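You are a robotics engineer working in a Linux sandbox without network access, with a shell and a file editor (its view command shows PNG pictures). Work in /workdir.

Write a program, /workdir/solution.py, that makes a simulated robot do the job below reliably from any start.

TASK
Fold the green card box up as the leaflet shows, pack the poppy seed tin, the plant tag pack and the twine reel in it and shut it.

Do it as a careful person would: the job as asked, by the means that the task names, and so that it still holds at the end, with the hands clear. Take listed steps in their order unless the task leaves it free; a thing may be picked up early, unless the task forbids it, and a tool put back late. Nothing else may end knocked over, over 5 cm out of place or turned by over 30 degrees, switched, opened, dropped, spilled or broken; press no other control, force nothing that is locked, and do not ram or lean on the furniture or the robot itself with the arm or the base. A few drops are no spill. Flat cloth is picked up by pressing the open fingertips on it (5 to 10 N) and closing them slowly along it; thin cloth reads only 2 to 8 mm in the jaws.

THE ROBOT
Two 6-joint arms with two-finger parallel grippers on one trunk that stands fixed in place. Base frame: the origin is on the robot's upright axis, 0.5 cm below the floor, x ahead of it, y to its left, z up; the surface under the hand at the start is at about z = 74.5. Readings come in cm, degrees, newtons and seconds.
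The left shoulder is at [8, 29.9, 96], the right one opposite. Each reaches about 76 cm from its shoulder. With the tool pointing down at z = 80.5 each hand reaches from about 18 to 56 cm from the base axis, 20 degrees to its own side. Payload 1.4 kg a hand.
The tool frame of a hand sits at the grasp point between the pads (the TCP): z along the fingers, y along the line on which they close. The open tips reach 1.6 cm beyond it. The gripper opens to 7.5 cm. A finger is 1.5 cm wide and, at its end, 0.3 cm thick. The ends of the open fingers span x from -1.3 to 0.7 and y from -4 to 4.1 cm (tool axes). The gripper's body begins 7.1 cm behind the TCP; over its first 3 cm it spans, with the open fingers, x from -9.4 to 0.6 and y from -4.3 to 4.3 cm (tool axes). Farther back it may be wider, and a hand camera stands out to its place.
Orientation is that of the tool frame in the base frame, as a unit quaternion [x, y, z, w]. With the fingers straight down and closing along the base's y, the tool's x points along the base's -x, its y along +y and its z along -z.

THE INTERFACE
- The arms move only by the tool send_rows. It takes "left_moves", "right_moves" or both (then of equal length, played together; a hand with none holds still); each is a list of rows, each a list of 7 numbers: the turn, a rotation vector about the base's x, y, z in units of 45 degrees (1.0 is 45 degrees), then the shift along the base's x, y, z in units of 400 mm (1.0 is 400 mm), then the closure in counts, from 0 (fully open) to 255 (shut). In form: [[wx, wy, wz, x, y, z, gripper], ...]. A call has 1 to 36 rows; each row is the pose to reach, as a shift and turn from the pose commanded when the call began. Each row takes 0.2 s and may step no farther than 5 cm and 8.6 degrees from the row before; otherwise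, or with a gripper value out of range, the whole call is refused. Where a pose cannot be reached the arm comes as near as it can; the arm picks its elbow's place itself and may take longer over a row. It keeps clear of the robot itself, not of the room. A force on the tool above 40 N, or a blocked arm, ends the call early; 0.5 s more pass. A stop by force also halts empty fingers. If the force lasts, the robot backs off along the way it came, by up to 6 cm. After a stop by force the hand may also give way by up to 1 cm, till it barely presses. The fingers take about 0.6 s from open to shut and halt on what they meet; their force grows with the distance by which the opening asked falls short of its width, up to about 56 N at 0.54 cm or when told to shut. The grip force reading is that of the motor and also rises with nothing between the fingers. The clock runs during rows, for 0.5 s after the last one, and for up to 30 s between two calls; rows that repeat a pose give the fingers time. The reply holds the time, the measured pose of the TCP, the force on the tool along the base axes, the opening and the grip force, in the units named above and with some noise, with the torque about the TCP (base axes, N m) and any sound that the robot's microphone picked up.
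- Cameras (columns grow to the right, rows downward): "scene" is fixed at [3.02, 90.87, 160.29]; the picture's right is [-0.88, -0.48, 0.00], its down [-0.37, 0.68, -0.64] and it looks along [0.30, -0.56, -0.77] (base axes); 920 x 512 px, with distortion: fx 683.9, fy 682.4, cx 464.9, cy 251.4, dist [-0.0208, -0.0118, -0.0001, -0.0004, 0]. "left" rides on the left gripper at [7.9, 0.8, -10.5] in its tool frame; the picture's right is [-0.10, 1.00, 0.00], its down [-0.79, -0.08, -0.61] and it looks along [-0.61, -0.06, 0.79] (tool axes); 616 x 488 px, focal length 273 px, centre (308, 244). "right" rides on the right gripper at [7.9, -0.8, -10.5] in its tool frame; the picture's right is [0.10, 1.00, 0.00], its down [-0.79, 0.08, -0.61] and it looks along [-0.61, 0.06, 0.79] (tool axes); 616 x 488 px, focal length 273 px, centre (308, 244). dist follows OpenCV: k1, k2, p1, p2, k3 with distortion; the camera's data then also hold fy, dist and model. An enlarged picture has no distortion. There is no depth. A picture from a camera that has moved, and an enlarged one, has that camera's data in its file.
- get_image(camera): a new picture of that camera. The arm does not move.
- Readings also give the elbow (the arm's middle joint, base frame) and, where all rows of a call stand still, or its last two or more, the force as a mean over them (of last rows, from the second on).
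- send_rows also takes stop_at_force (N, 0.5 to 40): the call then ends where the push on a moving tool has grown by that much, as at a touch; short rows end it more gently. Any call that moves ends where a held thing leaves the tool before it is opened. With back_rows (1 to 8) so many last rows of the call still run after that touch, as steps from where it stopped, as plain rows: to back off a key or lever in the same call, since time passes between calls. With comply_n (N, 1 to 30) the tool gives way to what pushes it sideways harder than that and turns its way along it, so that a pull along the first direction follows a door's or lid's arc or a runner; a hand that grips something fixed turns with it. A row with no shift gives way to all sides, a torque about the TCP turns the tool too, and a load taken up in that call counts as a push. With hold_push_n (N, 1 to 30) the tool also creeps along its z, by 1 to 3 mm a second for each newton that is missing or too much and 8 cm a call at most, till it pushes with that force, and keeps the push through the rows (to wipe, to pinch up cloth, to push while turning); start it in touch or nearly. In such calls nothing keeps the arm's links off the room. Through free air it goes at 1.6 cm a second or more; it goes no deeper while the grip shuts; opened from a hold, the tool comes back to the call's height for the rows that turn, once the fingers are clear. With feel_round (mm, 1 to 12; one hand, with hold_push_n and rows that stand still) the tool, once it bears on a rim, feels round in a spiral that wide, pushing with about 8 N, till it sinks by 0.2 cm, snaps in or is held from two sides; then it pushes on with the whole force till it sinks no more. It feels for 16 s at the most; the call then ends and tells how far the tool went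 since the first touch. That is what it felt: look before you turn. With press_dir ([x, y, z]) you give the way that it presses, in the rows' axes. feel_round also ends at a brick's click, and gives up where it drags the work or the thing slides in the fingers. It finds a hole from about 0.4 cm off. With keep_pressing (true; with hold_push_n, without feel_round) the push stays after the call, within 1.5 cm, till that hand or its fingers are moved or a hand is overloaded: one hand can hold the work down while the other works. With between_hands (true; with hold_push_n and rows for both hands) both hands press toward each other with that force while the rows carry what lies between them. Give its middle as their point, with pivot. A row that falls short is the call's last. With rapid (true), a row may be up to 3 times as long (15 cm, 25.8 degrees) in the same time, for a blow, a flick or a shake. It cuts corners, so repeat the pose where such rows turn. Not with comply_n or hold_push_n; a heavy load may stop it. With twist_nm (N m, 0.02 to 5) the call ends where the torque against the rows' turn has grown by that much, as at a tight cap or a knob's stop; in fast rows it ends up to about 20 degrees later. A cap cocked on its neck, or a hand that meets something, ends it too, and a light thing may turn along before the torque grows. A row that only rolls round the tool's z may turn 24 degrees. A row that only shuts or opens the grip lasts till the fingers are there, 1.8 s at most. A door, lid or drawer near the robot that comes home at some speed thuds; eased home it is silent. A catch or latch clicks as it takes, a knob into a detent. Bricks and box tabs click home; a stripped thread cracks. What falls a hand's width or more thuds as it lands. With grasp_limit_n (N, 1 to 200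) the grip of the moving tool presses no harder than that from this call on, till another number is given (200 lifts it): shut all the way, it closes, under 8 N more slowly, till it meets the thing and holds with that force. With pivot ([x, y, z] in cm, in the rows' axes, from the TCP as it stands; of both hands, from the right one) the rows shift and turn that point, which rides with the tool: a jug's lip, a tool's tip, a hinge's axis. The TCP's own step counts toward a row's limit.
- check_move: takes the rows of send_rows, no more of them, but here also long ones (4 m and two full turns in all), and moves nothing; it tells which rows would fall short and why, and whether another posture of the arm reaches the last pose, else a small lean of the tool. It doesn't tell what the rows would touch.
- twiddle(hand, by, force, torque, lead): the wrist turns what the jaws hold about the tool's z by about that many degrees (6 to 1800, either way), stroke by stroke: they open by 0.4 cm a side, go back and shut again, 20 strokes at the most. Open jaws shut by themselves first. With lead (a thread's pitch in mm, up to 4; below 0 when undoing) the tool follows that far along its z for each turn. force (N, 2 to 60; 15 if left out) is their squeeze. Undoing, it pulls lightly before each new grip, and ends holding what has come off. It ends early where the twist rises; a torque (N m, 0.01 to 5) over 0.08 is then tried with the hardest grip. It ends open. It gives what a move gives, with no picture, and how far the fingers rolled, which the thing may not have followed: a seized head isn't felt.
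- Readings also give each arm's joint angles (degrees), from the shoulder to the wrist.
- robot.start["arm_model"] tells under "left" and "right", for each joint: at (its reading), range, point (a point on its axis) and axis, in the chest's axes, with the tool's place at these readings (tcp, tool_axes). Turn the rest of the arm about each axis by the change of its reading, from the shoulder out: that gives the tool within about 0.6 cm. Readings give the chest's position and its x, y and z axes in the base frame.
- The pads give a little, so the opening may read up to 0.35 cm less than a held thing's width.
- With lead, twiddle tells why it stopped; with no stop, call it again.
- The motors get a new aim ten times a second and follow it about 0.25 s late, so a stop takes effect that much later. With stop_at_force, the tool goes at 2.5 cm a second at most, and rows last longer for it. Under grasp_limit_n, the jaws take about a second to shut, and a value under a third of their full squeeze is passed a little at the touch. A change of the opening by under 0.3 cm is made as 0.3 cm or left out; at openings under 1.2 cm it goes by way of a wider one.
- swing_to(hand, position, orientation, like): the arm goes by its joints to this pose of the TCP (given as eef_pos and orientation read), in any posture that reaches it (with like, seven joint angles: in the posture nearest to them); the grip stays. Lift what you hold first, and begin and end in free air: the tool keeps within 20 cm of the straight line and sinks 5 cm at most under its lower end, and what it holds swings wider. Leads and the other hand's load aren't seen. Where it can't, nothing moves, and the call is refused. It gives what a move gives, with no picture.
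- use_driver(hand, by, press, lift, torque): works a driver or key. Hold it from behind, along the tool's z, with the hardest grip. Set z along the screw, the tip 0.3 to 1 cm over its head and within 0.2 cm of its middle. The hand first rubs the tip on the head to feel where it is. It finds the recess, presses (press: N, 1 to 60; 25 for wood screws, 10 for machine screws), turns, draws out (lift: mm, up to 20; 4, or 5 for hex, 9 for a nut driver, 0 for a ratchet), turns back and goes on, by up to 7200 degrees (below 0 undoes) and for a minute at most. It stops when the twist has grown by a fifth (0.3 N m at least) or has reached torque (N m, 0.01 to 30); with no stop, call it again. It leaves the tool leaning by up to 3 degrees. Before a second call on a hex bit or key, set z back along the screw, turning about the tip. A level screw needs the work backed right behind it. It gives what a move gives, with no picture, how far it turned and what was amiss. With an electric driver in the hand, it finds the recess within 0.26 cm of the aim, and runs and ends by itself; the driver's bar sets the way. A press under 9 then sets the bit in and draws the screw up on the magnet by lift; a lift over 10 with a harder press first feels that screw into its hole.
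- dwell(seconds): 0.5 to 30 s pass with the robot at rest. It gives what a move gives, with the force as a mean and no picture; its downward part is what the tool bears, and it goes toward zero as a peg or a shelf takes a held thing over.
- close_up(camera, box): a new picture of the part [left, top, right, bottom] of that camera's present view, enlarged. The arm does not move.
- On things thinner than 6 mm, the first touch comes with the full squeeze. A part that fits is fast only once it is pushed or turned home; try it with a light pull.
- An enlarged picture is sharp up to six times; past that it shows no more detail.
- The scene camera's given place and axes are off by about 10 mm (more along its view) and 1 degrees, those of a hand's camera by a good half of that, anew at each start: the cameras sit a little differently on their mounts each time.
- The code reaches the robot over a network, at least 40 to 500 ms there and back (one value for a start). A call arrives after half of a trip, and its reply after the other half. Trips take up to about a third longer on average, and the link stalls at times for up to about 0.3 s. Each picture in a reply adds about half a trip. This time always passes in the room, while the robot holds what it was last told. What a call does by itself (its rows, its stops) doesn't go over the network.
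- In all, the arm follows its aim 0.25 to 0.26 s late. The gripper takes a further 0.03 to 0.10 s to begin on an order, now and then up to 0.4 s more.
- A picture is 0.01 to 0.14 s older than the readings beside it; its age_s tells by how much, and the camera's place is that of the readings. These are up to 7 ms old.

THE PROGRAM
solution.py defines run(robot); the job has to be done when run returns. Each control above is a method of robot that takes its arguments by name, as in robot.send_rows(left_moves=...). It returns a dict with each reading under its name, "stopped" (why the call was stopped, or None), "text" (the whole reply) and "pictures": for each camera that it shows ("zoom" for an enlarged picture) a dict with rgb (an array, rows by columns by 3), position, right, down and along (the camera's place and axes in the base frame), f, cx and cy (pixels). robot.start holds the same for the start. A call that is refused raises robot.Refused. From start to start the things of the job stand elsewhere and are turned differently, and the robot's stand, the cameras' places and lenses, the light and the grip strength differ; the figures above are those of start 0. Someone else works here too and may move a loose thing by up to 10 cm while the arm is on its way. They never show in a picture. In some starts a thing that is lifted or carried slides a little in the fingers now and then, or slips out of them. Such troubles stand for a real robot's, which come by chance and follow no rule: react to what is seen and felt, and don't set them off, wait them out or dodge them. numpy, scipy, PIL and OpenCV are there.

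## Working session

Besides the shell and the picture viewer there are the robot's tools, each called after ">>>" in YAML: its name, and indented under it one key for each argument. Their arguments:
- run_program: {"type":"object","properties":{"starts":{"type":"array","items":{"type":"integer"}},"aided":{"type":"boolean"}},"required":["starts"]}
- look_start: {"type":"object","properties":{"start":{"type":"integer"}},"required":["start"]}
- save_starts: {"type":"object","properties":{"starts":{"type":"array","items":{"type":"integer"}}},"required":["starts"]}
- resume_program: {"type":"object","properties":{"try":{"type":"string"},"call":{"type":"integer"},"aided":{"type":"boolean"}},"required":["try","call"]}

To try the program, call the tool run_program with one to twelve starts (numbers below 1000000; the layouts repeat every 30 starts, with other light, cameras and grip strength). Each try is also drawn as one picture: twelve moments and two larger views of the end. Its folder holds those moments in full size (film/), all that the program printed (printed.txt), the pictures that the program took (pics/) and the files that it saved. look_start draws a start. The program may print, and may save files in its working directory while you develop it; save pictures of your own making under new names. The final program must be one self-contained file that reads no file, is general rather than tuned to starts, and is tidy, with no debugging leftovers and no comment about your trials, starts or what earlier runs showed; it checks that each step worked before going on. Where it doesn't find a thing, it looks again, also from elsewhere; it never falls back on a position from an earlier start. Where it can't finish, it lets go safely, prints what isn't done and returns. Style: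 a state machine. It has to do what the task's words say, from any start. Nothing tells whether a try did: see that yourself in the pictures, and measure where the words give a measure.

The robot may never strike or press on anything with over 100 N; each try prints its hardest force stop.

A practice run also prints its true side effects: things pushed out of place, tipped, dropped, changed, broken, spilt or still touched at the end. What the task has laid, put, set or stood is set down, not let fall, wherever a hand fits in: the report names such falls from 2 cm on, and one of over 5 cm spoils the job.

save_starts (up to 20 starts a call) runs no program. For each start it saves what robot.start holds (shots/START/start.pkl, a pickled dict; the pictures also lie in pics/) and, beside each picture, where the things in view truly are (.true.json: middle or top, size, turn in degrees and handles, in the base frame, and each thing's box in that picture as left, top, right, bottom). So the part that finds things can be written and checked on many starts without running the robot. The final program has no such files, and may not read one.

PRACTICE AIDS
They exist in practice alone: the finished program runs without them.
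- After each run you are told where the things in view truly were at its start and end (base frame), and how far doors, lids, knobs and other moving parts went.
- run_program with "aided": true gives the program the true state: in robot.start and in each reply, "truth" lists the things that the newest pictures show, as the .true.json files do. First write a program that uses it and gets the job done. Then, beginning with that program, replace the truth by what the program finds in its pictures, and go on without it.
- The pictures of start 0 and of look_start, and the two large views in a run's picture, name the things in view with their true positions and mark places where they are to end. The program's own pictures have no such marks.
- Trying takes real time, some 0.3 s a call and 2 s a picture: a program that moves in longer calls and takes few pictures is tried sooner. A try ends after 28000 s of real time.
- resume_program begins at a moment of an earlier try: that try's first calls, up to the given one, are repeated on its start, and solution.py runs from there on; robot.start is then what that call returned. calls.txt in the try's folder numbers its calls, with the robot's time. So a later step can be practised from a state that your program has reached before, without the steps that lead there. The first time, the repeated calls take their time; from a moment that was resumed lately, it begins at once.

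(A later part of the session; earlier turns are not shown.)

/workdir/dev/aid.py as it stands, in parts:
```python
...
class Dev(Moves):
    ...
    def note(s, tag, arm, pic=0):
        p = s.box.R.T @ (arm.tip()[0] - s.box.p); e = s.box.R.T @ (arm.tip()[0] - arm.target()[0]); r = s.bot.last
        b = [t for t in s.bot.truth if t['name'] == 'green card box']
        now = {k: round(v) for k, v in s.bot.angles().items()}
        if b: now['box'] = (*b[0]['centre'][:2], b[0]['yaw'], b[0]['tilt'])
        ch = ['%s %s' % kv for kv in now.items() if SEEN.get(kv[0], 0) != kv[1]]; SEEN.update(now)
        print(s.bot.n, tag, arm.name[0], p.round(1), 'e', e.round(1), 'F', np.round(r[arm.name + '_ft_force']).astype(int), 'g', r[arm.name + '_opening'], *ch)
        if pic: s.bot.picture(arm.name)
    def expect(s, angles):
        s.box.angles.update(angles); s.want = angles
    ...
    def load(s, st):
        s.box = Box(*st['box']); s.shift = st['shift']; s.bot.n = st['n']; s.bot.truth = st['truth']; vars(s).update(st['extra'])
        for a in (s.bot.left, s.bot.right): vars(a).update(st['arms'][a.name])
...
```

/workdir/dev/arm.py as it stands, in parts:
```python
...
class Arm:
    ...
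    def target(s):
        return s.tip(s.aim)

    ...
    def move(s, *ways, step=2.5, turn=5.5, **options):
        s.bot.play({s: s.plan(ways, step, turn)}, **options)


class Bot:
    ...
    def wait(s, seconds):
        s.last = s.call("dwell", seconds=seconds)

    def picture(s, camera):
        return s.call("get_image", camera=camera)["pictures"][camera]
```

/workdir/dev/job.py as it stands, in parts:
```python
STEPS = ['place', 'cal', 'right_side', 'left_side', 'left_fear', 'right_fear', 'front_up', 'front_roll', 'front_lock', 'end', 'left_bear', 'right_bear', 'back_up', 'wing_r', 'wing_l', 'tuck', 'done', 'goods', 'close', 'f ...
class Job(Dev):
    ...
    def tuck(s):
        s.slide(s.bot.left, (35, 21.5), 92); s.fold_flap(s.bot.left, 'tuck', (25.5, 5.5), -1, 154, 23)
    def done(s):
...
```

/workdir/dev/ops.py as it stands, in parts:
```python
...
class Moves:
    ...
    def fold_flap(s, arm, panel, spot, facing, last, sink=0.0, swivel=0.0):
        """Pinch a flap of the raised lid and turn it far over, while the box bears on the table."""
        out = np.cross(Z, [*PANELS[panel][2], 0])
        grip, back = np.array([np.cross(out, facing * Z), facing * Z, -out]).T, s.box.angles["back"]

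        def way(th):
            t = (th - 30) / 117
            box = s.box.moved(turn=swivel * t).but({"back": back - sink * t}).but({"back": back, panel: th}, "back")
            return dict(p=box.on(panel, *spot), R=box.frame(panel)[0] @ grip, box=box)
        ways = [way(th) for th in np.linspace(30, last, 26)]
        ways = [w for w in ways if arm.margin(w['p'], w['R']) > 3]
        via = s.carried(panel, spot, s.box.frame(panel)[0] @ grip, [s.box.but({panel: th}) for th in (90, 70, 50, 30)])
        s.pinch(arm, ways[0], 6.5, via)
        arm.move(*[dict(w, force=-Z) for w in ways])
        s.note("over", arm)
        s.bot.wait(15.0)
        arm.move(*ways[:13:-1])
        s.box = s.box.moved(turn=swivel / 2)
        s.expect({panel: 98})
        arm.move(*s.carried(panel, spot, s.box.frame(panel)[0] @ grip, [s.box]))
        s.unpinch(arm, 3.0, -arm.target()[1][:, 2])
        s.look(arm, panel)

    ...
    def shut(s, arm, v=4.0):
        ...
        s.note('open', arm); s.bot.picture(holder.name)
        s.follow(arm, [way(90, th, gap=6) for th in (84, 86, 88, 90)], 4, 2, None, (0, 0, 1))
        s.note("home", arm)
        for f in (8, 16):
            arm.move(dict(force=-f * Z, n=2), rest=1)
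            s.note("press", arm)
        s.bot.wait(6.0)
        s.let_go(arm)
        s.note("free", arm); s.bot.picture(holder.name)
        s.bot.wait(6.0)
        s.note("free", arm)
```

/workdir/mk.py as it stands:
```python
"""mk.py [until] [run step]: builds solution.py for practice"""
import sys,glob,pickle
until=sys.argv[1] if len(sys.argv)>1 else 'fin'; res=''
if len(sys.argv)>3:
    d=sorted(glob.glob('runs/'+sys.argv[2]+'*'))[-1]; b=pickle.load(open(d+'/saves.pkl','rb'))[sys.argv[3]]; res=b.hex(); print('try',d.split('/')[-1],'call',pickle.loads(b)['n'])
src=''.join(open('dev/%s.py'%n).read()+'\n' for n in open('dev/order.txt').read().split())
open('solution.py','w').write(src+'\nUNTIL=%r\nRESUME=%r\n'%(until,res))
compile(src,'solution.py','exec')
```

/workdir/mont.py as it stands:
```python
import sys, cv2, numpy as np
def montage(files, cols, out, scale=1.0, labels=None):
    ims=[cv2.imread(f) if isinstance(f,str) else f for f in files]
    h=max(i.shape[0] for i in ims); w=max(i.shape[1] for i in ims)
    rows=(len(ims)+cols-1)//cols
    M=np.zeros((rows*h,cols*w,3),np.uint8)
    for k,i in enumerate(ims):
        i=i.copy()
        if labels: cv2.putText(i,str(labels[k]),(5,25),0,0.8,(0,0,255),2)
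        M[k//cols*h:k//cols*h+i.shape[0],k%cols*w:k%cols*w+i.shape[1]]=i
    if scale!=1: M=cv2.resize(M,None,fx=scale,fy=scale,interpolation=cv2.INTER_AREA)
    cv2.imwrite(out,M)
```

```bash
cd /workdir && cat dev/kin.py dev/flat.py dev/tips.py dev/cal.py; cat dev/dry.py; cat last.py; ls runs | tail -5
```

```text
SIDE = {"left": 1.0, "right": -1.0}
LOW = np.array([-148.0, -88, 2, -88, 2, -118])
HIGH = np.array([173.0, 118, 175, 88, 178, 118])
FORE = math.hypot(24.5, 6.0)
FORE_ANG = math.atan2(6.0, 24.5)
def Rx(a): c, s = math.cos(a), math.sin(a); return np.array([[1, 0, 0], [0, c, -s], [0, s, c]])
def Ry(a): c, s = math.cos(a), math.sin(a); return np.array([[c, 0, s], [0, 1, 0], [-s, 0, c]])
def Rz(a): c, s = math.cos(a), math.sin(a); return np.array([[c, -s, 0], [s, c, 0], [0, 0, 1]])
def joints_of(r, h):
    return np.delete(np.array(r[h + "_joint angles"], float), 2)
def fk(h, q, full=False):
    s = SIDE[h]; a = np.radians(np.asarray(q) - [0, 0, 90, 0, 90, 0])
    R = Rz(-s * a[0]); p0 = np.array([6.0, 30 * s, 96]); p1 = p0 + R @ [2.0, 0, 0]
    ay = R[:, 1]
    R = R @ Ry(a[1]); p2 = p1 + R @ [0, 0, 26.4]
    R = R @ Ry(a[2]); p3 = p2 + R @ [24.5, 0, 6]
    R = R @ Ry(a[3]); p4 = p3 + R @ [7.4, 0, 0]
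    a5 = s * R[:, 2]
    R = R @ Rz(s * a[4]) @ Rx(-s * a[5])
    p = p4 + R @ [16.63, 0, -4.4]
    T = R @ Ry(math.pi / 2)
    if full:
        return p, T, np.array([p0, p1, p2, p3, p4, p4]), np.array([-s * Z, ay, ay, ay, a5, -s * R[:, 0]])
    return p, T
def ik(h, p, T):
    """Joint angles for a tool pose and the least margin (degrees) to a joint's limit."""
    s = SIDE[h]
    w = p - 16.63 * T[:, 2] - 4.4 * T[:, 0] - [6.0, 30 * s, 96]
    yaw = math.atan2(w[1], w[0])
    R = Rz(-yaw) @ T @ Ry(-math.pi / 2)
    pitch = math.atan2(-R[2, 0], R[0, 0])
    if pitch < -math.pi / 2: pitch += 2 * math.pi
    side = math.asin(max(-1, min(1, R[1, 0])))
    M = Rz(-side) @ Ry(-pitch) @ R
    roll = math.atan2(M[2, 1], M[1, 1])
    r = math.hypot(w[0], w[1]) - 2 - 7.4 * math.cos(pitch); z = w[2] + 7.4 * math.sin(pitch)
    d = math.hypot(r, z)
    c = (d * d - 26.4 ** 2 - FORE ** 2) / (2 * 26.4 * FORE)
    if abs(c) >= 1: return None, -abs(d - 26.4 - FORE) * 3 - 10
    bend = math.acos(c)
    q2 = math.atan2(r, z) - math.atan2(FORE * math.sin(bend), 26.4 + FORE * c)
    q3 = bend - math.pi / 2 + FORE_ANG
    q = np.degrees([-s * yaw, q2, q3, pitch - q2 - q3, s * side, -s * roll]) + [0, 0, 90, 0, 90, 0]
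    return q, min(np.min(q - LOW), np.min(HIGH - q), math.degrees(bend) - 10)
def flat_samples(step=0.4):
    P = []; N = []
    for n, (_, _, _, poly) in PANELS.items():
        poly = np.array(poly)
        for a, b in zip(poly, np.roll(poly, -1, 0)):
            L = np.linalg.norm(b - a)
            if L < 0.7: continue
            t = (b - a) / L; k = max(1, int(L / step))
            for s in (np.arange(k) + .5) / k:
                P.append(a + (b - a) * s); N.append([t[1], -t[0]])
    P = np.array(P); N = np.array(N); ok = np.ones(len(P), bool)
    for n, (_, _, _, poly) in PANELS.items():
        ok &= ~inside(poly, P + 0.6 * N) & ~inside(poly, P + 0.1 * N)
    return P[ok], N[ok]
FP, FN = flat_samples()
def proj(pic, Rc, pc, P):
    d = (P - pc) @ Rc
    return d[:, :2] / np.maximum(d[:, 2:], 1e-3) * pic['f'] + [pic['cx'] - .5, pic['cy'] - .5], d
def fit_flat(pic, Rc, pc, draw=None):
    """camera pose in the box frame"""
    im = pic['rgb'].astype('f4'); g = (im[..., 1] - im[..., 0]) / (im[..., 1] + im[..., 0] + 20)
    red = im[..., 0]; H, W = red.shape; lum = im.max(2)
    for rng in (40, 30, 20, 12, 8, 5, 3, 3, 3):
        N3 = np.c_[FN, 0 * FN[:, 0]]
        vis = ((pc[:2] - FP) * FN).sum(1) > 0
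        P = np.c_[FP, np.where(vis, -HALF, HALF)]
        x, d = proj(pic, Rc, pc, P)
        T3 = np.c_[-FN[:, 1], FN[:, 0], 0 * FN[:, 0]]
        t = proj(pic, Rc, pc, P + .01 * T3)[0] - x; t /= np.linalg.norm(t, axis=1)[:, None] + 1e-9
        n = np.c_[t[:, 1], -t[:, 0]]; n *= np.sign(((proj(pic, Rc, pc, P + .01 * N3)[0] - x) * n).sum(1))[:, None]
        s = np.arange(-rng - 4, rng + 4.01, .5)
        xy = x[:, None] + n[:, None] * s[None, :, None]
        smp = lambda a: cv2.remap(a, xy[..., 0].astype('f4'), xy[..., 1].astype('f4'), cv2.INTER_LINEAR, borderMode=cv2.BORDER_REPLICATE)
        r = smp(red); gg = smp(g)
        gr = ndimage.gaussian_filter1d(r, 1.2, axis=1, order=1)
        sc = gr * (np.roll(gg, 8, 1) > .1) * (np.roll(gg, -6, 1) < .04); sc[:, :8] = 0; sc[:, -8:] = 0
        k = np.argmax(sc * (1 - .5 * np.abs(s) / (rng + 4)), 1); i = np.arange(len(k)); k = np.clip(k, 1, len(s) - 2)
        a, b, c = gr[i, k - 1], gr[i, k], gr[i, k + 1]
        e = s[k] + .5 * np.clip((a - c) / (2 * (a - 2 * b + c) - 1e-9), -1, 1)
        ok = (sc[i, k] > 4) & (d[:, 2] > 3) & (x[:, 0] > 3) & (x[:, 0] < W - 4) & (x[:, 1] > 3) & (x[:, 1] < H - 4)
        if ok.sum() < 20: return None
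        d, n, e, x = d[ok], n[ok], e[ok], x[ok]
        G = np.c_[n, -(n * d[:, :2]).sum(1) / d[:, 2]] * pic['f'] / d[:, 2:]
        J = np.c_[np.cross(G, d), -G]
        dx = np.zeros(6)
        for it in range(6):
            res = e - J @ dx; w = 1 / (1 + (res / (rng / 5 if it else rng)) ** 2) ** 2
            A = (J.T * w) @ J + np.diag([100] * 3 + [.3] * 3); dx = np.linalg.solve(A, (J.T * w) @ e)
        pc = pc + Rc @ dx[3:]; Rc = Rc @ rotv(dx[:3])
    res = e - J @ dx; good = np.abs(res) < 1
    if draw:
        o = pic['rgb'][..., ::-1].copy()
        for p, gd in zip(x, good): cv2.circle(o, tuple(np.round(p).astype(int)), 1, (0, 0, 255) if gd else (255, 0, 0), -1)
        cv2.imwrite(draw, o)
    return Rc, pc, good.sum(), np.sqrt(np.mean(res[good] ** 2)), np.linalg.inv(A) * .3 ** 2
def truth_box(truth):
    T = {t['name']: t for t in truth}
    ref = {'left side': (0, 9.66), 'right side': (0, -9.66), 'front wall': (-6.66, 0), 'back wall': (6.66, 0)}
    A = [(0, 0)]; B = [T['green card box']['centre']]
    for k, v in ref.items():
        if 'green card box ' + k in T: A.append(v); B.append(T['green card box ' + k]['pivot'])
    A = np.array(A, float); B = np.array(B); a = A - A.mean(0); b = B[:, :2] - B[:, :2].mean(0)
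    yaw = math.atan2((a[:, 0] * b[:, 1] - a[:, 1] * b[:, 0]).sum(), (a * b).sum()) if len(A) > 2 else math.radians(T['green card box']['yaw'] + 90)
    R = Rz(yaw)
    z = (B[:, 2].mean() + np.mean(T['green card box']['foot_top_z'])) / 2
    return R, np.r_[B[:, :2].mean(0) - R[:2, :2] @ A.mean(0), z]
def find_tips(pics):
    """Pixel places of the two open fingertips, from pictures of one hand camera."""
    im = np.max([cv2.GaussianBlur(p['rgb'].max(2).astype('f4'), (0, 0), .6) for p in pics], 0)
    out = []
    for x0 in (232, 380):
        w = im[180:260, x0 - 25:x0 + 25]
        w = cv2.resize(w, None, fx=8, fy=8, interpolation=cv2.INTER_CUBIC)
        lo = np.percentile(w[480:], 15); hi = np.percentile(w[:200], 50)
        lab, n = ndimage.label(w < (lo + hi) / 2)
        k = np.bincount(lab[-8:].ravel(), minlength=2)[1:].argmax() + 1
        ys, xs = np.nonzero(lab == k); top = ys.min()
        out.append([x0 - 25 + (xs[ys < top + 20].mean() + .5) / 8, 180 + (np.sort(ys)[10] + .5) / 8, hi - lo])
    return np.array(out)
def calibrate(s):
    """Joint offsets and camera mounts of both arms, and the pose of the flat blank."""
    views = {}
    for arm in (s.bot.left, s.bot.right):
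        views[arm] = []
        for (u, v, z), posture in (((4, 8, 9), (180, 40, 90)), ((-3, 2, 8), (130, 15, 150)), ((4, -2, 9), (215, 12, 215)), ((0, 12, 8), (180, 0, 90))):
            way, = s.within_reach(arm, lambda e: [dict(p=s.box.at(u, v * arm.side, z), R=s.T(arm, *posture, e), gap=7.5)])
            arm.move(*s.travel(arm, way, 8), rest=1)
            pic = s.bot.picture(arm.name)
            Rc, pc = arm.camera()
            fit = fit_flat(pic, s.box.R.T @ Rc, s.box.R.T @ (pc - s.box.p))
            if fit:
                views[arm].append((arm.q(), fit[0], fit[1], pic))
        s.stand_by(arm)
    tips = {arm: find_tips([v[3] for v in views[arm]])[:, :2] for arm in views}

    def misfit(x):
        Rb, pb, out = rot(Z, x[24]), x[25:28], []
        for arm, y in zip(views, (x[:12], x[12:24])):
            out += [y[:6] / 1.2, y[6:9] / 0.5, y[9:] / 0.6]
            for q, R, p, _ in views[arm]:
                Rc, pc = arm.camera(q, y[:6], y[6:])
                out += [np.degrees(logr(Rb @ R @ Rc.T)) / 0.3, (pb + Rb @ (p + R[:, 2] * 14) - pc - Rc[:, 2] * 14) / 0.15]
            d = (TIP_MARKS - CAM_P[arm.name] - y[9:]) @ (rotv(np.radians(y[6:9])) @ CAM_R[arm.name])
            out.append((d[:, :2] / d[:, 2:] * 272.7 + [308, 244] - tips[arm]).ravel() / 0.5)
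        return np.concatenate(out)
    fit = least_squares(misfit, np.r_[np.zeros(24), azimuth(s.box.R[:, 0]), s.box.p])
    for arm, y in zip(views, (fit.x[:12], fit.x[12:24])):
        arm.off, arm.mount = y[:6], y[6:]
    print('cal chi2', round(2 * fit.cost), len(fit.fun), 'box err', (fit.x[25:28] - s.box.p).round(2), round(fit.x[24] - azimuth(s.box.R[:, 0]), 2), fit.x[:24].round(1))
    return Box(rot(Z, fit.x[24]), fit.x[25:28])


"""dry.py x y heading [from step]: reach and clearances with a perfect robot"""
import sys,pickle,json,io,contextlib,numpy as np
from scipy.spatial import cKDTree
exec(open('solution.py').read())
DRY=True; RESUME=''; UNTIL='fin'
S=pickle.load(open('shots/18/start.pkl','rb'))
gx,gy,gh=map(float,sys.argv[1:4]); GOAL=np.array([gx,gy]); ZT=74.5
def ball(c,r,n=40):
    k=np.arange(n)+.5; z=1-2*k/n; a=k*2.4; return np.array(c)+r*np.c_[np.sqrt(1-z*z)*np.cos(a),np.sqrt(1-z*z)*np.sin(a),z]
def caps(a,b,r,n=30):
    a,b=np.array(a,float),np.array(b,float); return np.vstack([ball(a+(b-a)*t,r,n) for t in np.linspace(0,1,2+int(np.linalg.norm(b-a)/2))])
BODY=np.vstack([np.array([(x,y,z) for x in np.linspace(-9.4,.6,9) for y in np.linspace(-4.3,4.3,8) for z in (-7.1,-8.6,-10.1)]),caps((-4.4,0,-12),(-4.4,0,-18),3.2)])-TIP
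CAM=np.vstack([ball((8.6,0,-11.4),2.2),caps((-1.4,0,-13),(8,0,-12),.7,8)])-TIP
SPH=np.load('dev/spheres.npy')[:15]; SPTS=[np.vstack([ball(x[1:4],x[4],70) for x in SPH if x[0]==k]) for k in range(4)]
SPTS=[P[np.min([np.linalg.norm(P-x[1:4],axis=1)-x[4] for x in SPH if x[0]==k],0)>-.01] for k,P in enumerate(SPTS)]
def links(h,q):
    p,T,P,A=fk(h,q,True); out=[SPTS[3]@T.T+p]
    for k,(a,b) in enumerate(((1,2),(2,3),(3,4))):
        x=P[b]-P[a]; x/=np.linalg.norm(x); out.append(SPTS[k]@np.array([x,A[1],np.cross(x,A[1])])+P[b])
    return np.vstack(out)
def hand(a,q,gap):
    p,T=a.tip(q); _,_,P,_=fk(a.name,q,True); F=FINGER[::3]
    return dict(finger=np.vstack([(F+[0,gap/2,0])*[1,f,1] for f in (1,-1)])@T.T+p,body=BODY@T.T+p,cam=CAM@T.T+p,arm=links(a.name,q))
GRID={}
for n,(_,_,_,poly) in PANELS.items():
    poly=np.array(poly); g=np.array([(u,v) for u in np.arange(poly[:,0].min()+.01,poly[:,0].max(),.5) for v in np.arange(poly[:,1].min()+.01,poly[:,1].max(),.5)])
    e=np.vstack([a+(b-a)*np.linspace(0,1,2+int(np.linalg.norm(b-a)/.4))[:,None] for a,b in zip(poly,np.roll(poly,-1,0))])
    g=np.vstack([g[inside(poly,g)],e]); GRID[n]=np.c_[g,0*g[:,0]]
RES={}; JOB=[None]
def put(k,v):
    d=RES.setdefault(JOB[0].bot.tag,{}); d[k]=min(d.get(k,99),v)
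def ghost(a,q,gap,force):
    p,T,P,A=fk(a.name,q,True); return hand(a,q+np.degrees((A*np.cross(p+T@TIP-P,force)).sum(1)/100/STIFF),gap)
def planned(bot,a,row,w):
    s=JOB[0]; o=bot.left if a is bot.right else bot.right; box=w.get('box',s.box)
    H={a:hand(a,row[0],row[1]),o:hand(o,o.aim,o.gap)}
    for k1,P1 in H[bot.left].items():
        t=cKDTree(P1)
        for k2,P2 in H[bot.right].items():
            d=t.query(P2,distance_upper_bound=4)[0].min()
            if d<3: put('L'+k1+'/R'+k2,d)
    G=ghost(a,*row); t=cKDTree(np.vstack(list(G.values())))
    for k,O in (('ghost/real',H[o]),('ghost/ghost',ghost(o,o.aim,o.gap,o.force))):
        d=t.query(np.vstack(list(O.values())),distance_upper_bound=4)[0].min()
        if d<3: put(k,d)
    H[a]['g']=t.data
    if row[0][2]>155: put('-q3',-row[0][2])
    put('ik'+a.name[0],a.margin(*a.tip(row[0])))
    for n,g in GRID.items():
        R,p=box.frame(n); t=cKDTree(g@R.T+p)
        for h in H:
            for k,P in H[h].items():
                if k=='g': continue
                d=t.query(P,distance_upper_bound=3)[0].min()
                if d<(.55 if k=='finger' else 1.5) and not (k=='finger' and n=='base'): put(h.name[0]+'.'+k+'/'+n,d)
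    for k,P in H[a].items():
        if k not in ('finger','g') and P[:,2].min()-ZT<4: put(a.name[0]+'.'+k+'/table',P[:,2].min()-ZT)
        d=np.maximum(P[:,0]-14,np.maximum(P[:,2]-91,80-P[:,2])).min()
        if d<3.5: put(a.name[0]+'.'+k+'/plate',d)
        Q=P[(P[:,1]<box.p[1]-18.5)&(P[:,1]>box.p[1]-29)]
        if len(Q) and k!='g' and Q[:,2].min()<ZT+4.5: put(a.name[0]+'.'+k+'/goods',Q[:,2].min()-ZT-2.4)
        Q=P[(P[:,1]>box.p[1]+14)&(P[:,2]<ZT+25)]
        if len(Q): put('-far',-(Q[:,0]-.5*(Q[:,2]-ZT)-box.p[0]).max())
Bot.planned=planned
import os
REC={}
if os.environ.get('REC'):
    def planned(bot,a,row,w):
        s=JOB[0]; box=w.get('box',s.box); d=REC.setdefault(bot.tag,dict(left=[],right=[],box=[],pose=None)); d['pose']=(s.box.R,s.box.p)
        if 'box' not in w: return
        d[a.name].append(np.vstack(list(hand(a,row[0],row[1]).values())+list(ghost(a,*row).values())))
        d['box'].append(np.vstack([g@box.frame(n)[0].T+box.frame(n)[1] for n,g in GRID.items() if n!='base' and abs(box.frame(n)[0][2,2]-1)+abs(box.frame(n)[1][2]-box.p[2])>.02]+[np.zeros((1,3))]))
    Bot.planned=planned; Moves.hold=lambda s,*a,**k: None; Moves.let_go=lambda s,*a,**k: None
class Fake:
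    def __init__(s): s.start=dict(S,truth=[]); s.st=dict(S,text=''); s.cmd={h:(np.array(S[h+'_eef_pos']),Rot.from_quat(S[h+'_orientation']).as_matrix()) for h in SIDE}; s.t=0
    def send_rows(s,**k):
        for h in SIDE:
            rows=k.get(h+'_moves')
            if not rows: continue
            assert len(rows)<=36
            p0,R0=s.cmd[h]; p,R=p0,R0
            for r in rows:
                p1=p0+40*np.array(r[3:6]); R1=rotv(np.array(r[:3])*np.pi/4)@R0
                assert np.linalg.norm(p1-p)<5 and np.degrees(np.linalg.norm(logr(R1@R.T)))<8.6
                p,R=p1,R1
            s.cmd[h]=(p,R); q,m=ik(h,p,R); s.st[h+'_joint angles']=np.insert(q,2,0); s.st[h+'_opening']=7.5*(1-r[6]/255)
            n=len(rows)
        s.t+=n*.2+.8; return dict(s.st)
    def dwell(s,seconds): s.t+=seconds; return dict(s.st)
    def get_image(s,camera): return dict(pictures={camera:S['pictures'][camera]})
    def close_up(s,camera,box): return dict(pictures={'zoom':S['pictures'][camera]})
def tb(s): JOB[0]=s; return rot(Z,gh),np.array([gx+2,gy+2,ZT+.15])
Dev.true_box=tb
f=Fake()
try:
    with contextlib.redirect_stdout(io.StringIO()): run(f)
except Unreachable as e: print('FAIL',JOB[0].bot.tag,e)
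show=False
for k,d in RES.items():
    show=show or len(sys.argv)<5 or k==sys.argv[4]
    if show: print(k,' '.join('%s %.1f'%kv for kv in d.items()))
print('time',round(f.t))

if os.environ.get('REC'):
    thin=lambda L: np.unique(np.round(np.vstack(L)*2)/2,axis=0) if L else np.zeros((1,3))
    pickle.dump({k:dict(pose=d['pose'],**{n:thin(d[n]) for n in ('left','right','box')}) for k,d in REC.items()},open('/tmp/rec_%s.pkl'%os.environ['REC'],'wb'))
import sys,glob
from mont import *
d=sys.argv[1] if '/' in sys.argv[1] else sorted(glob.glob('runs/'+sys.argv[1]+'*'))[-1]
f=sorted(glob.glob(d+'/pics/*.png'))
sel=eval('f['+sys.argv[2]+']') if ':' in sys.argv[2] else [f[int(i)] for i in sys.argv[2].split(',')]
montage(sel,int(sys.argv[3]) if len(sys.argv)>3 else 3,'m.png',float(sys.argv[4]) if len(sys.argv)>4 else 1,[x.split('/')[-1][:-4] for x in sel])
054_start21
055_start21
056_start21
057_start21
058_start21
```

```bash
cd /workdir && ls runs/058_start21 runs/058_start21/pics | tail -40; tail -30 runs/058_start21/printed.txt; python3 - <<'E'
import pickle
L=pickle.load(open('runs/058_start21/log.pkl','rb'))
for t in L[-1][3].get('truth',[]): print(t)
E
```

```text
runs/058_start21:
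calls.txt
film
film.png
log.pkl
pics
printed.txt
saves.pkl
solution.py

runs/058_start21/pics:
303_right.json
303_right.png
305_right.json
305_right.png
307_right.json
307_right.png
309_right.json
309_right.png
311_right.json
311_right.png
313_right.json
313_right.png
321_right.json
321_right.png
207 look l [17.4  5.3 13.2] e [-0.1 -0.2 -0.3] F [ 1  1 -2] g 3.01 tuck 93 lid 0 box (33.9, 21.4, 3.0, 0)
== done 207 t 575.5
208 pinch l [-0.1 -9.1  1.9] e [-0.1  0.6 -0.7] F [-1  1  1] g 0.2 box (33.6, 21.2, 3.0, 0)
210 look l [-0.2 -9.8  6.1] e [-0.2 -0.1 -0.4] F [ 1  1 -2] g 2.5 box (36.2, 16.8, -89.0, 0)
== goods 211 t 594.4
213 grip r [ 10.8 -27.2   0.4] e [-0.1 -0.2 -0.3] F [0 1 2] g 4.16
214 put r [2.  4.5 0.9] e [-0.2 -0.3  0.3] F [ 2  2 10] g 4.16 box (36.4, 16.9, -88.0, 0)
218 grip r [ -6.4 -27.5   0.3] e [-0.3 -0.4 -0.5] F [-1 -1  2] g 4.88 box (36.3, 17.0, -88.0, 0)
219 put r [ 1.9 -4.6  0.6] e [-0.3 -0.6  0. ] F [0 0 8] g 4.88
223 grip r [  2.3 -27.2   0.4] e [-0.2 -0.2 -0.4] F [0 0 1] g 3.56 back 32 box (36.4, 17.1, -88.0, 0)
224 put r [-2.6  0.1  0.8] e [-0.3 -0.5  0.2] F [-4 -7  7] g 3.56 box (36.3, 17.1, -88.0, 0)
226 look r [-2.1  0.7  7.2] e [ 0.2  0.1 -0.4] F [ 1  1 -1] g 4.43 back 33 tuck 92 box (36.0, 17.1, -88.0, 0)
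== close 226 t 648.5
227 pinch r [-6.6 -6.6  3.4] e [-0.3 -0.2 -0.4] F [0 0 2] g 0.88 inner 91 front 90 back 32 lid -1 box (35.9, 17.1, -89.0, 0)
232 up l [ 2.2  4.  13.2] e [-0.8  0.  -0.4] F [5 0 0] g 7.51 lid 6 side- 89 bear- 89 bear+ 90 back 88 side+ 90 box (35.8, 17.1, -88.0, 0)
234 half l [-2.7  4.1 12. ] e [0.3 0.1 0.1] F [5 0 1] g 7.51 tuck 93 lid 33 bear- 90 back 91 box (35.6, 17.2, -87.0, 0)
TEXT 235 ['stopped in row 9 (left hand): left']
237 corner l [-1.4  4.1 11.3] e [-0.3  0.1 -0.3] F [ 3 -1  2] g 3.2 tuck 128 lid 40 back 90 box (35.4, 17.3, -86.0, 0)
239 free r [ -7.  -19.3   7.3] e [ 0.  -0.3 -0.2] F [ 2  2 -1] g 7.51 lid 41 top 89 inner 90 front 89
241 down l [-2.9  4.1 10. ] e [-0.9  0.1 -0.2] F [ 2 -1  3] g 3.2 lid 50 box (34.8, 17.4, -87.0, 0)
243 down l [-3.8  4.1  8.4] e [-1.   0.1 -0.4] F [ 3 -2  2] g 3.2 tuck 127 lid 61 wing- 87
245 down l [-4.2  4.3  6.4] e [-0.9  0.3 -0.9] F [0 0 3] g 2.97 tuck 134 lid 73 box (34.6, 17.5, -87.0, 0)
247 down l [-4.9  4.6  4.7] e [-1.3  0.6 -1.2] F [0 1 5] g 3.02 tuck 132 lid 84 wing- 88 box (34.1, 17.8, -88.0, 0)
249 open l [-5.2  3.8  5.9] e [ 0.4 -0.2 -0.3] F [-2  0  1] g 5.99 tuck 94 lid 83 back 89 wing- 87 box (34.7, 17.1, -87.0, 0)
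252 home l [-6.   3.9  4.8] e [-0.3 -0.1 -0.1] F [ 0 -1  3] g 5.99 tuck 92 lid 90 back 90 wing- 88 box (34.2, 17.2, -86.0, 0)
253 press l [-6.   3.8  4.5] e [-0.3 -0.2 -0.4] F [-1 -1 13] g 5.99 front 90 lid 93 side- 90
254 press l [-6.   3.8  4.4] e [-0.3 -0.2 -0.5] F [-2  0 20] g 5.99 front 89
256 free l [-5.2  3.6  7. ] e [ 0.4 -0.4  0.2] F [ 0 -2 -1] g 5.99 lid 78 bear+ 89 back 86 box (34.2, 17.1, -86.0, 0)
258 free l [-5.3  3.6  7. ] e [ 0.4 -0.4  0.2] F [ 0  0 -2] g 5.99
== fin 258 t 705.9
{'name': 'green card box', 'centre': [34.2, 17.1, 74.0], 'size': [19.3, 13.3, 0.3], 'yaw': -86.0, 'tilt': 0, 'foot_top_z': [73.9, 74.2]}
{'name': 'poppy seed tin', 'centre': [36.6, 12.2, 75.2], 'size': [5.0, 5.0, 2.0], 'yaw': -72.0, 'tilt': 0, 'foot_top_z': [74.2, 76.2]}
{'name': 'plant tag pack', 'centre': [31.7, 16.9, 75.0], 'size': [8.1, 3.7, 1.7], 'yaw': -88.0, 'tilt': 0, 'foot_top_z': [74.2, 75.9]}
{'name': 'twine reel', 'centre': [35.8, 21.1, 75.1], 'size': [4.2, 4.2, 1.9], 'yaw': -56.0, 'tilt': 0, 'foot_top_z': [74.2, 76.1]}
{'name': 'green card box lid flap', 'centre': [29.0, 16.7, 80.4], 'handles': [[28.7, 16.7, 79.3]], 'moves': 'turns', 'axis': [0.08, -1.0, 0.0], 'pivot': [29.4, 16.8, 82.3], 'now': 92.5, 'shut_open': [90.0, 0.0]}
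{'name': 'green card box lid', 'centre': [35.3, 17.2, 80.5], 'moves': 'turns', 'axis': [0.08, -1.0, 0.0], 'pivot': [41.2, 17.7, 78.7], 'now': 77.6, 'shut_open': [90.0, 0.0]}
{'name': 'green card box wall top', 'centre': [27.8, 16.7, 78.7], 'moves': 'turns', 'axis': [-0.08, 1.0, 0.0], 'pivot': [27.5, 16.6, 78.7], 'now': 88.8, 'shut_open': [90.0, 0.0]}
{'name': 'green card box inner wall', 'centre': [28.2, 16.7, 76.4], 'handles': [[28.3, 16.7, 74.9]], 'moves': 'turns', 'axis': [-0.08, 1.0, 0.0], 'pivot': [28.2, 16.7, 78.8], 'now': 90.3, 'shut_open': [90.0, 0.0]}
{'name': 'green card box left lid wing', 'centre': [33.8, 26.4, 78.9], 'handles': [[32.4, 26.3, 77.9]], 'moves': 'turns', 'axis': [-0.95, -0.07, 0.29], 'pivot': [34.6, 26.4, 80.5], 'now': 88.1, 'shut_open': [90.0, 0.0]}
{'name': 'green card box front wall', 'centre': [27.5, 16.6, 76.4], 'moves': 'turns', 'axis': [-0.08, 1.0, 0.0], 'pivot': [27.5, 16.6, 74.0], 'now': 89.4, 'shut_open': [90.0, 0.0]}
{'name': 'green card box left side', 'centre': [33.5, 26.8, 76.4], 'moves': 'turns', 'axis': [1.0, 0.08, 0.0], 'pivot': [33.5, 26.8, 74.0], 'now': 90.2, 'shut_open': [90.0, 0.0]}
{'name': 'green card box left back ear', 'centre': [40.0, 24.6, 76.4], 'handles': [[40.2, 22.6, 75.4]], 'moves': 'turns', 'axis': [0.0, 0.0, -1.0], 'pivot': [39.8, 27.2, 76.5], 'now': 89.3, 'shut_open': [90.0, 0.0]}
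{'name': 'green card box back wall', 'centre': [41.0, 17.7, 76.4], 'moves': 'turns', 'axis': [0.08, -1.0, 0.0], 'pivot': [40.8, 17.6, 74.0], 'now': 85.6, 'shut_open': [90.0, 0.0]}
{'name': 'green card box right lid wing', 'centre': [35.2, 7.9, 78.9], 'handles': [[33.8, 7.7, 77.9]], 'moves': 'turns', 'axis': [0.95, 0.07, -0.29], 'pivot': [36.0, 8.0, 80.5], 'now': 87.5, 'shut_open': [90.0, 0.0]}
{'name': 'green card box right side', 'centre': [34.9, 7.5, 76.4], 'moves': 'turns', 'axis': [-1.0, -0.08, 0.0], 'pivot': [34.9, 7.5, 74.0], 'now': 89.5, 'shut_open': [90.0, 0.0]}
{'name': 'goods tray', 'centre': [39.1, -10.2, 74.4], 'size': [12.0, 26.1, 1.1], 'yaw': -90.0, 'tilt': 0, 'foot_top_z': [73.9, 75.0]}
```

```bash
cd /workdir && ls runs/058_start21/film; ls pics old | head -50
```

```text
00_401s.png
01_424s.png
02_459s.png
03_491s.png
04_519s.png
05_547s.png
06_547s.png
07_584s.png
08_618s.png
09_656s.png
10_691s.png
11_706s.png
old:
dev1
ops_ridge.py

pics:
```

```bash
cd /workdir && python3 last.py 058 -4: 2 1
```

```text
(no output)
```

View /workdir/m.png

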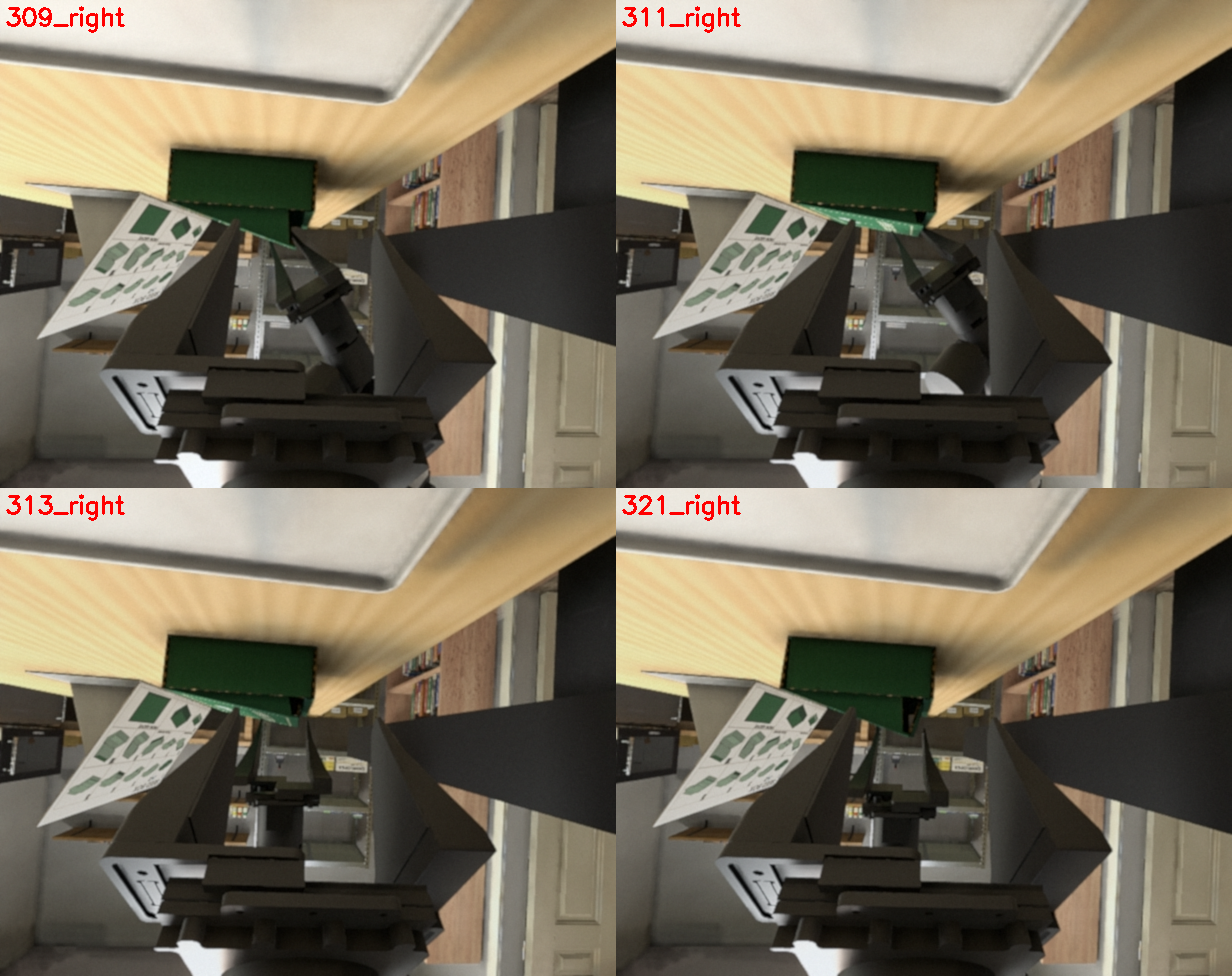

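```bash
cd /workdir && grep -l click runs/*/printed.txt; for f in $(grep -l click runs/*/printed.txt | tail -3); do echo $f; grep -B4 -A9 click $f | cut -c1-200; done; cat runs/058_start21/calls.txt | tail -8 | cut -c1-200
```

```text
runs/048_start21/printed.txt
runs/050_start21/printed.txt
runs/048_start21/printed.txt
TEXT 131 ['stopped in row 2 (right hand): left']
132 shut 4.3 r [-6.3 -5.4  1.5] e [-0.  -0.1  0.1] F [0 1 1] g 0.92 fear- 90 side+ 88 inner 114 front 90 top 66 side- 88 bear- -1 box (41.6, 12.6, -89.0, 0)
134 press l [-6.3  5.5  5.3] e [-0.1 -0.   0.2] F [2 2 7] g 0.0
135 press l [-6.3  5.5  5.2] e [-0.1  0.   0.1] F [-1  0 13] g 0.0
TEXT 137 ['heard: click, click']
137 press l [-6.2  5.6  5. ] e [-0.1  0.1 -0.1] F [ 0  1 21] g 0.0 fear+ 90 inner 100 top 80 side- 89 side+ 89 box (41.6, 12.5, -89.0, 0)
138 press l [-6.3  5.6  4.9] e [-0.2  0.1 -0.2] F [ 1  2 30] g 0.0 top 81
141 look r [-6.8 -4.9  1.5] e [-0.2 -0.   0. ] F [ 2  1 -1] g 3.47 inner 97 front 89 top 82 box (41.5, 12.5, -89.0, 0)
== end 144 t 264.1
runs/050_start21/printed.txt
== front_lock 132 t 245.0
TEXT 133 ['heard: click, click']
134 press r [-4. -3.  3.] e [-0.3 -0.1 -0.2] F [ 0 -1 14] g 0.0 top 81 inner 98 front 90 fear- 90 side+ 89 side- 89 fear+ 90 bear- -1 box (41.3, 12.9, -88.0, 0)
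135 press r [-4.3 -3.2  2.6] e [-0.6 -0.3 -0.6] F [ 3 -2 22] g 0.0 top 86 inner 94 front 89
136 press r [-4.6 -3.4  1.8] e [-0.9 -0.6 -1.4] F [ 6  1 27] g 0.0 top 91 inner 88
138 look r [-3.6 -3.   5. ] e [ 0.1 -0.1 -0.2] F [ 0  0 -1] g 0.0 top 94 inner 85 side+ 90 side- 90 box (41.2, 12.9, -88.0, 0)
== end 140 t 263.3
251 687.6 s send_rows
252 688.6 s send_rows
253 689.8 s send_rows
254 691.0 s send_rows
255 697.6 s dwell
256 699.1 s send_rows
257 699.2 s get_image
258 705.9 s dwell
```

```bash
cd /workdir && python3 - <<'E'
import pickle,json,glob
S=pickle.load(open('shots/21/start.pkl','rb'))
print(S.keys()); print(S.get('text','')[-600:])
t=json.load(open(glob.glob('shots/21/pics/*scene.true.json')[0]))
for x in (t if isinstance(t,list) else t.get('things',t)): print({k:v for k,v in x.items() if k in('name','handles','shut_open','centre','size')})
E
```

```text
dict_keys(['stopped', 'text', 'time_s', 'left_eef_pos', 'left_orientation', 'left_ft_force', 'left_moment', 'left_opening', 'left_gripper_force', 'left_joint angles', 'left_elbow', 'right_eef_pos', 'right_orientation', 'right_ft_force', 'right_moment', 'right_opening', 'right_gripper_force', 'right_joint angles', 'right_elbow', 'chest position', 'chest axes', 'pictures', 'arm_model'])
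: [-0.1, -0.1, -0.1]
left_moment: [-0.01, 0.02, -0.02]
left_opening: 7.51
left_gripper_force: 0.0
left_joint angles: [30.7, 15.5, 0.0, 93.8, 70.7, 90.5, 30.4]
left_elbow: [13.79, 25.39, 121.39]
right_eef_pos: [29.77, -14.69, 101.34]
right_orientation: [-0.005, 1.0, 0.004, -0.004]
right_ft_force: [0.2, -0.1, -0.5]
right_moment: [0.04, -0.03, 0.01]
right_opening: 7.51
right_gripper_force: 0.2
right_joint angles: [28.4, 11.3, 0.0, 84.6, 84.3, 89.5, 27.8]
right_elbow: [12.29, -26.62, 121.92]
chest position: [-0.02, -0.01, 96.0]
chest axes: [[1.0, 0.0003, 0.0], [-0.0003, 1.0, 0.0], [0.0, 0.0, 1.0]]
{'name': 'green card box', 'centre': [43.7, 16.5, 74.0], 'size': [19.3, 13.3, 0.3]}
{'name': 'poppy seed tin', 'centre': [30.1, -10.3, 75.3], 'size': [5.0, 5.0, 2.0]}
{'name': 'green card box inside', 'size': [16.6, 9.6]}
{'name': 'plant tag pack', 'centre': [38.7, -10.3, 75.1], 'size': [8.1, 3.7, 1.7]}
{'name': 'twine reel', 'centre': [47.2, -10.2, 75.2], 'size': [4.2, 4.2, 1.9]}
{'name': 'green card box wall top', 'centre': [32.0, 16.7, 74.0], 'shut_open': [90.0, 0.0]}
{'name': 'green card box inner wall', 'centre': [29.4, 16.7, 74.0], 'handles': [[27.9, 16.7, 74.0]], 'shut_open': [90.0, 0.0]}
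{'name': 'green card box front wall', 'centre': [34.7, 16.7, 74.0], 'shut_open': [90.0, 0.0]}
{'name': 'green card box right front ear', 'centre': [34.3, 4.7, 74.0], 'handles': [[32.1, 5.1, 74.0]], 'shut_open': [90.0, 0.0]}
{'name': 'green card box right side', 'centre': [43.6, 4.5, 74.0], 'shut_open': [90.0, 0.0]}
{'name': 'green card box left front ear', 'centre': [34.7, 28.7, 74.0], 'handles': [[32.4, 27.7, 74.0]], 'shut_open': [90.0, 0.0]}
{'name': 'goods tray', 'centre': [38.7, -10.3, 74.4], 'size': [12.0, 26.1, 1.1]}
{'name': 'green card box left side', 'centre': [43.9, 28.6, 74.0], 'shut_open': [90.0, 0.0]}
{'name': 'green card box back wall', 'centre': [52.8, 16.4, 74.0], 'shut_open': [90.0, 0.0]}
{'name': 'green card box right back ear', 'centre': [52.6, 4.4, 74.0], 'handles': [[54.6, 4.8, 74.0]], 'shut_open': [90.0, 0.0]}
{'name': 'green card box left back ear', 'centre': [52.9, 28.4, 74.0], 'handles': [[54.8, 27.4, 74.0]], 'shut_open': [90.0, 0.0]}
```

```bash
cd /workdir && cp dev/job.py /tmp/job_bak.py && cp dev/ops.py /tmp/ops_bak.py && python3 - <<'E'
import re
s=open('dev/job.py').read()
s=s.replace("'tuck', (25.5, 5.5), -1, 154, 23)","'tuck', (25.5, 5.5), -1, 120, 23)").replace("'done', 'goods', 'close'","'done', 'close'")
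open('dev/job.py','w').write(s)
s=open('dev/ops.py').read()
s=s.replace("s.expect({panel: 98})","s.expect({panel: 0.65 * (last - 5)})")
s=s.replace("""        s.note("free", arm); s.bot.picture(holder.name)
        s.bot.wait(6.0)
        s.note("free", arm)""","""        s.note("free", arm); s.bot.picture(holder.name)
        arm.move(dict(p=arm.target()[0] + 7 * Z, n=8))
        s.bot.wait(10.0)
        s.note("free", arm); s.bot.picture(holder.name); s.note("free", arm)""")
open('dev/ops.py','w').write(s)
E
python3 mk.py fin 054 tuck
```

```text
try 054_start21 call 199
```

>>> resume_program:
  try: "054_start21"
  call: 199
  aided: true

```text
start 21: the program ran to its end; ended at 639 s after 49 calls; force stops 0; side effects: swap box lid is still touched; picture: runs/059_start21/film.png
truly, at the start (base frame, cm): green card box middle [43.7, 16.5, 74.0], turned -91.0 degrees; poppy seed tin middle [30.1, -10.3, 75.3], turned -90.0 degrees; green card box inside top [43.9, 16.5, 74.2], turned -91.0 degrees; plant tag pack middle [38.7, -10.3, 75.1], turned -86.0 degrees; twine reel middle [47.2, -10.2, 75.2], turned -90.0 degrees; green card box wall top middle [32.0, 16.7, 74.0], turned to -0.0 degrees (shut 90.0, open 0.0); green card box inner wall middle [29.4, 16.7, 74.0], turned to 0.0 degrees (shut 90.0, open 0.0); green card box front wall middle [34.7, 16.7, 74.0], turned to -0.0 degrees (shut 90.0, open 0.0); green card box right front ear middle [34.3, 4.7, 74.0], turned to -0.0 degrees (shut 90.0, open 0.0); green card box right side middle [43.6, 4.5, 74.0], turned to 0.0 degrees (shut 90.0, open 0.0); green card box left front ear middle [34.7, 28.7, 74.0], turned to -0.0 degrees (shut 90.0, open 0.0); goods tray middle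 [38.7, -10.3, 74.4], turned -90.0 degrees; green card box left side middle [43.9, 28.6, 74.0], turned to 0.0 degrees (shut 90.0, open 0.0); green card box back wall middle [52.8, 16.4, 74.0], turned to -0.0 degrees (shut 90.0, open 0.0); green card box right back ear middle [52.6, 4.4, 74.0], turned to 0.0 degrees (shut 90.0, open 0.0); green card box left back ear middle [52.9, 28.4, 74.0], turned to 0.0 degrees (shut 90.0, open 0.0)
truly, at the end (base frame, cm): green card box middle [25.3, 17.3, 74.0], turned -84.0 degrees; poppy seed tin middle [30.1, -10.3, 75.3], turned -90.0 degrees; green card box inside top [25.5, 17.3, 74.2], turned -84.0 degrees; plant tag pack middle [38.7, -10.3, 75.1], turned -86.0 degrees; twine reel middle [47.2, -10.2, 75.2], turned -90.0 degrees; green card box lid flap middle [31.8, 18.0, 90.7], turned to 70.7 degrees (shut 90.0, open 0.0); green card box lid middle [34.1, 18.2, 84.1], turned to 38.7 degrees (shut 90.0, open 0.0); green card box left lid wing middle [31.3, 27.5, 84.2], turned to 78.0 degrees (shut 90.0, open 0.0); green card box right lid wing middle [33.4, 8.7, 84.2], turned to 84.3 degrees (shut 90.0, open 0.0); green card box right side middle [26.4, 7.6, 76.4], turned to 89.2 degrees (shut 90.0, open 0.0); green card box left back ear middle [31.0, 25.0, 76.4], turned to 86.8 degrees (shut 90.0, open 0.0); goods tray middle [38.7, -10.3, 74.4], turned -90.0 degrees; green card box back wall middle [33.3, 18.1, 76.0], turned to 55.8 degrees (shut 90.0, open 0.0); green card box left side middle [24.3, 26.9, 76.4], turned to 89.1 degrees (shut 90.0, open 0.0); green card box right back ear middle [32.5, 11.0, 76.4], turned to 86.8 degrees (shut 90.0, open 0.0); green card box wall top middle [19.0, 16.6, 78.7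], turned to 89.5 degrees (shut 90.0, open 0.0)
truly, parts that move: green card box wall top turns from 90 (shut) to 0 (open) degrees: -0 at the start, -0 to 90.6 on the way, 89.5 at the end; green card box inner wall turns from 90 (shut) to 0 (open) degrees: 0 at the start, 0 to 90.1 on the way, 89.7 at the end; green card box front wall turns from 90 (shut) to 0 (open) degrees: -0 at the start, -0 to 90.5 on the way, 89.4 at the end; green card box right front ear turns from 90 (shut) to 0 (open) degrees: -0 at the start, -0 to -0 on the way, -0 at the end; green card box right side turns from 90 (shut) to 0 (open) degrees: 0 at the start, 0 to 89.9 on the way, 89.2 at the end; green card box left front ear turns from 90 (shut) to 0 (open) degrees: -0 at the start, -0 to -0 on the way, -0 at the end; green card box left side turns from 90 (shut) to 0 (open) degrees: 0 at the start, 0 to 90.9 on the way, 89.1 at the end; green card box back wall turns from 90 (shut) to 0 (open) degrees: -0 at the start, -0 to 90.6 on the way, 55.8 at the end
k l [-0.1 -9.8  6.3] e [-0.1 -0.1 -0.3] F [ 0  0 -2] g 2.5 wing+ 84 box (33.9, 22.0, 2.0, 0)
204 pinch l [21.3  5.8 10.4] e [-0.5  0.3 -0.4] F [-2  0  1] g 0.31 tuck 27 lid 3 box (34.0, 21.8, 2.0, 3)
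205 over l [21.4  6.   4.8] e [-0.4  0.5 -0.9] F [1 0 1] g 0.29 tuck 118 box (33.4, 21.7, 2.0, 23)
209 look l [19.3  5.4 14.6] e [ 0.  -0.1 -0.2] F [ 1  2 -2] g 3.04 tuck 70 lid 0 box (33.9, 21.9, 2.0, 0)
== done 209 t 556.5
210 pinch l [-0.1 -9.2  2.1] e [-0.1  0.5 -0.4] F [-1  0  1] g 0.2 box (33.7, 21.9, 3.0, 0)
212 look l [-0.  -9.8  6.2] e [-0.  -0.1 -0.3] F [ 0  1 -2] g 2.5 box (36.4, 16.8, -89.0, 0)
== close 213 t 575.2
214 pinch r [-6.6 -6.5  3.5] e [-0.3 -0.1 -0.3] F [1 0 2] g 0.88 inner 90 front 90 box (36.3, 16.9, -89.0, 0)
219 up l [ 2.3  4.  13.2] e [-0.7  0.  -0.4] F [ 5 -1 -1] g 7.51 lid 6 side- 89 bear- 89 bear+ 89 back 86 side+ 90 box (36.2, 16.9, -88.0, 1)
222 half l [-2.3  4.1 12.1] e [0.7 0.1 0.1] F [6 1 2] g 7.51 tuck 67 lid 28 top 91 bear- 90 bear+ 90 back 91 box (35.9, 17.1, -86.0, 1)
225 corner l [ 1.1  4.4 12.3] e [2.1 0.4 0.8] F [5 3 4] g 3.67 tuck 100 lid 12 top 90 back 90 box (34.9, 17.3, -85.0, 0)
227 free r [ -6.7 -19.2   7.4] e [ 0.3 -0.2 -0.1] F [ 1  2 -2] g 7.49 tuck 101 lid 11 front 89 box (34.4, 16.9, -86.0, 0)
229 down l [-0.4  3.8 11.8] e [ 1.6 -0.2  1.5] F [2 0 8] g 3.65 tuck 102 lid 20 back 89 box (33.8, 16.8, -87.0, 0)
231 down l [-0.9  3.8 10.9] e [ 1.8 -0.2  2.1] F [ 1 -1  8] g 3.65 lid 37 bear+ 89 back 82 box (33.8, 16.9, -87.0, 0)
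233 down l [-0.9  3.7  9.9] e [ 2.4 -0.3  2.6] F [-2  4 18] g 3.64 tuck 105 lid 54 wing+ 82 bear+ 88 back 74 box (33.9, 16.8, -87.0, 0)
235 down l [-0.4  3.7  9.9] e [ 3.2 -0.3  4.1] F [ 2  3 18] g 3.62 tuck 116 wing+ 79 side+ 89 back 75 box (33.9, 16.7, -86.0, 0)
237 open l [-1.   3.   7.6] e [ 4.6 -1.   1.4] F [2 1 9] g 5.92 lid 44 wing+ 77 tuck 80 back 73 bear- 88 box (32.8, 16.5, -86.0, 0)
240 home l [-0.1  3.   6.6] e [ 5.6 -1.   1.7] F [ 2  1 16] g 5.96 lid 64 bear+ 87 back 57 bear- 87 wing- 85 box (32.7, 16.5, -86.0, 0)
241 press l [-0.   3.   6.6] e [ 5.7 -1.   1.8] F [ 3  2 19] g 5.96
242 press l [-0.3  3.1  6.2] e [ 5.4 -0.9  1.3] F [ 2  2 24] g 5.96 lid 65
244 free l [-3.7  3.6  7.5] e [ 2.  -0.4  0.6] F [2 1 1] g 5.87 lid 57 wing+ 78 tuck 81 back 54 wing- 84 box (28.0, 17.1, -86.0, 0)
247 free l [-5.7  4.  13.8] e [-0.  0. -0.] F [ 1  0 -1] g 5.83 tuck 71 lid 39 back 56 box (25.3, 17.3, -84.0, 0)
248 free l [-5.7  4.  13.8] e [-0.  0. -0.] F [ 1  0 -1] g 5.83
== fin 248 t 638.9
```

```bash
cd /workdir && python3 mk.py fin 058 tuck
```

```text
try 058_start21 call 197
```

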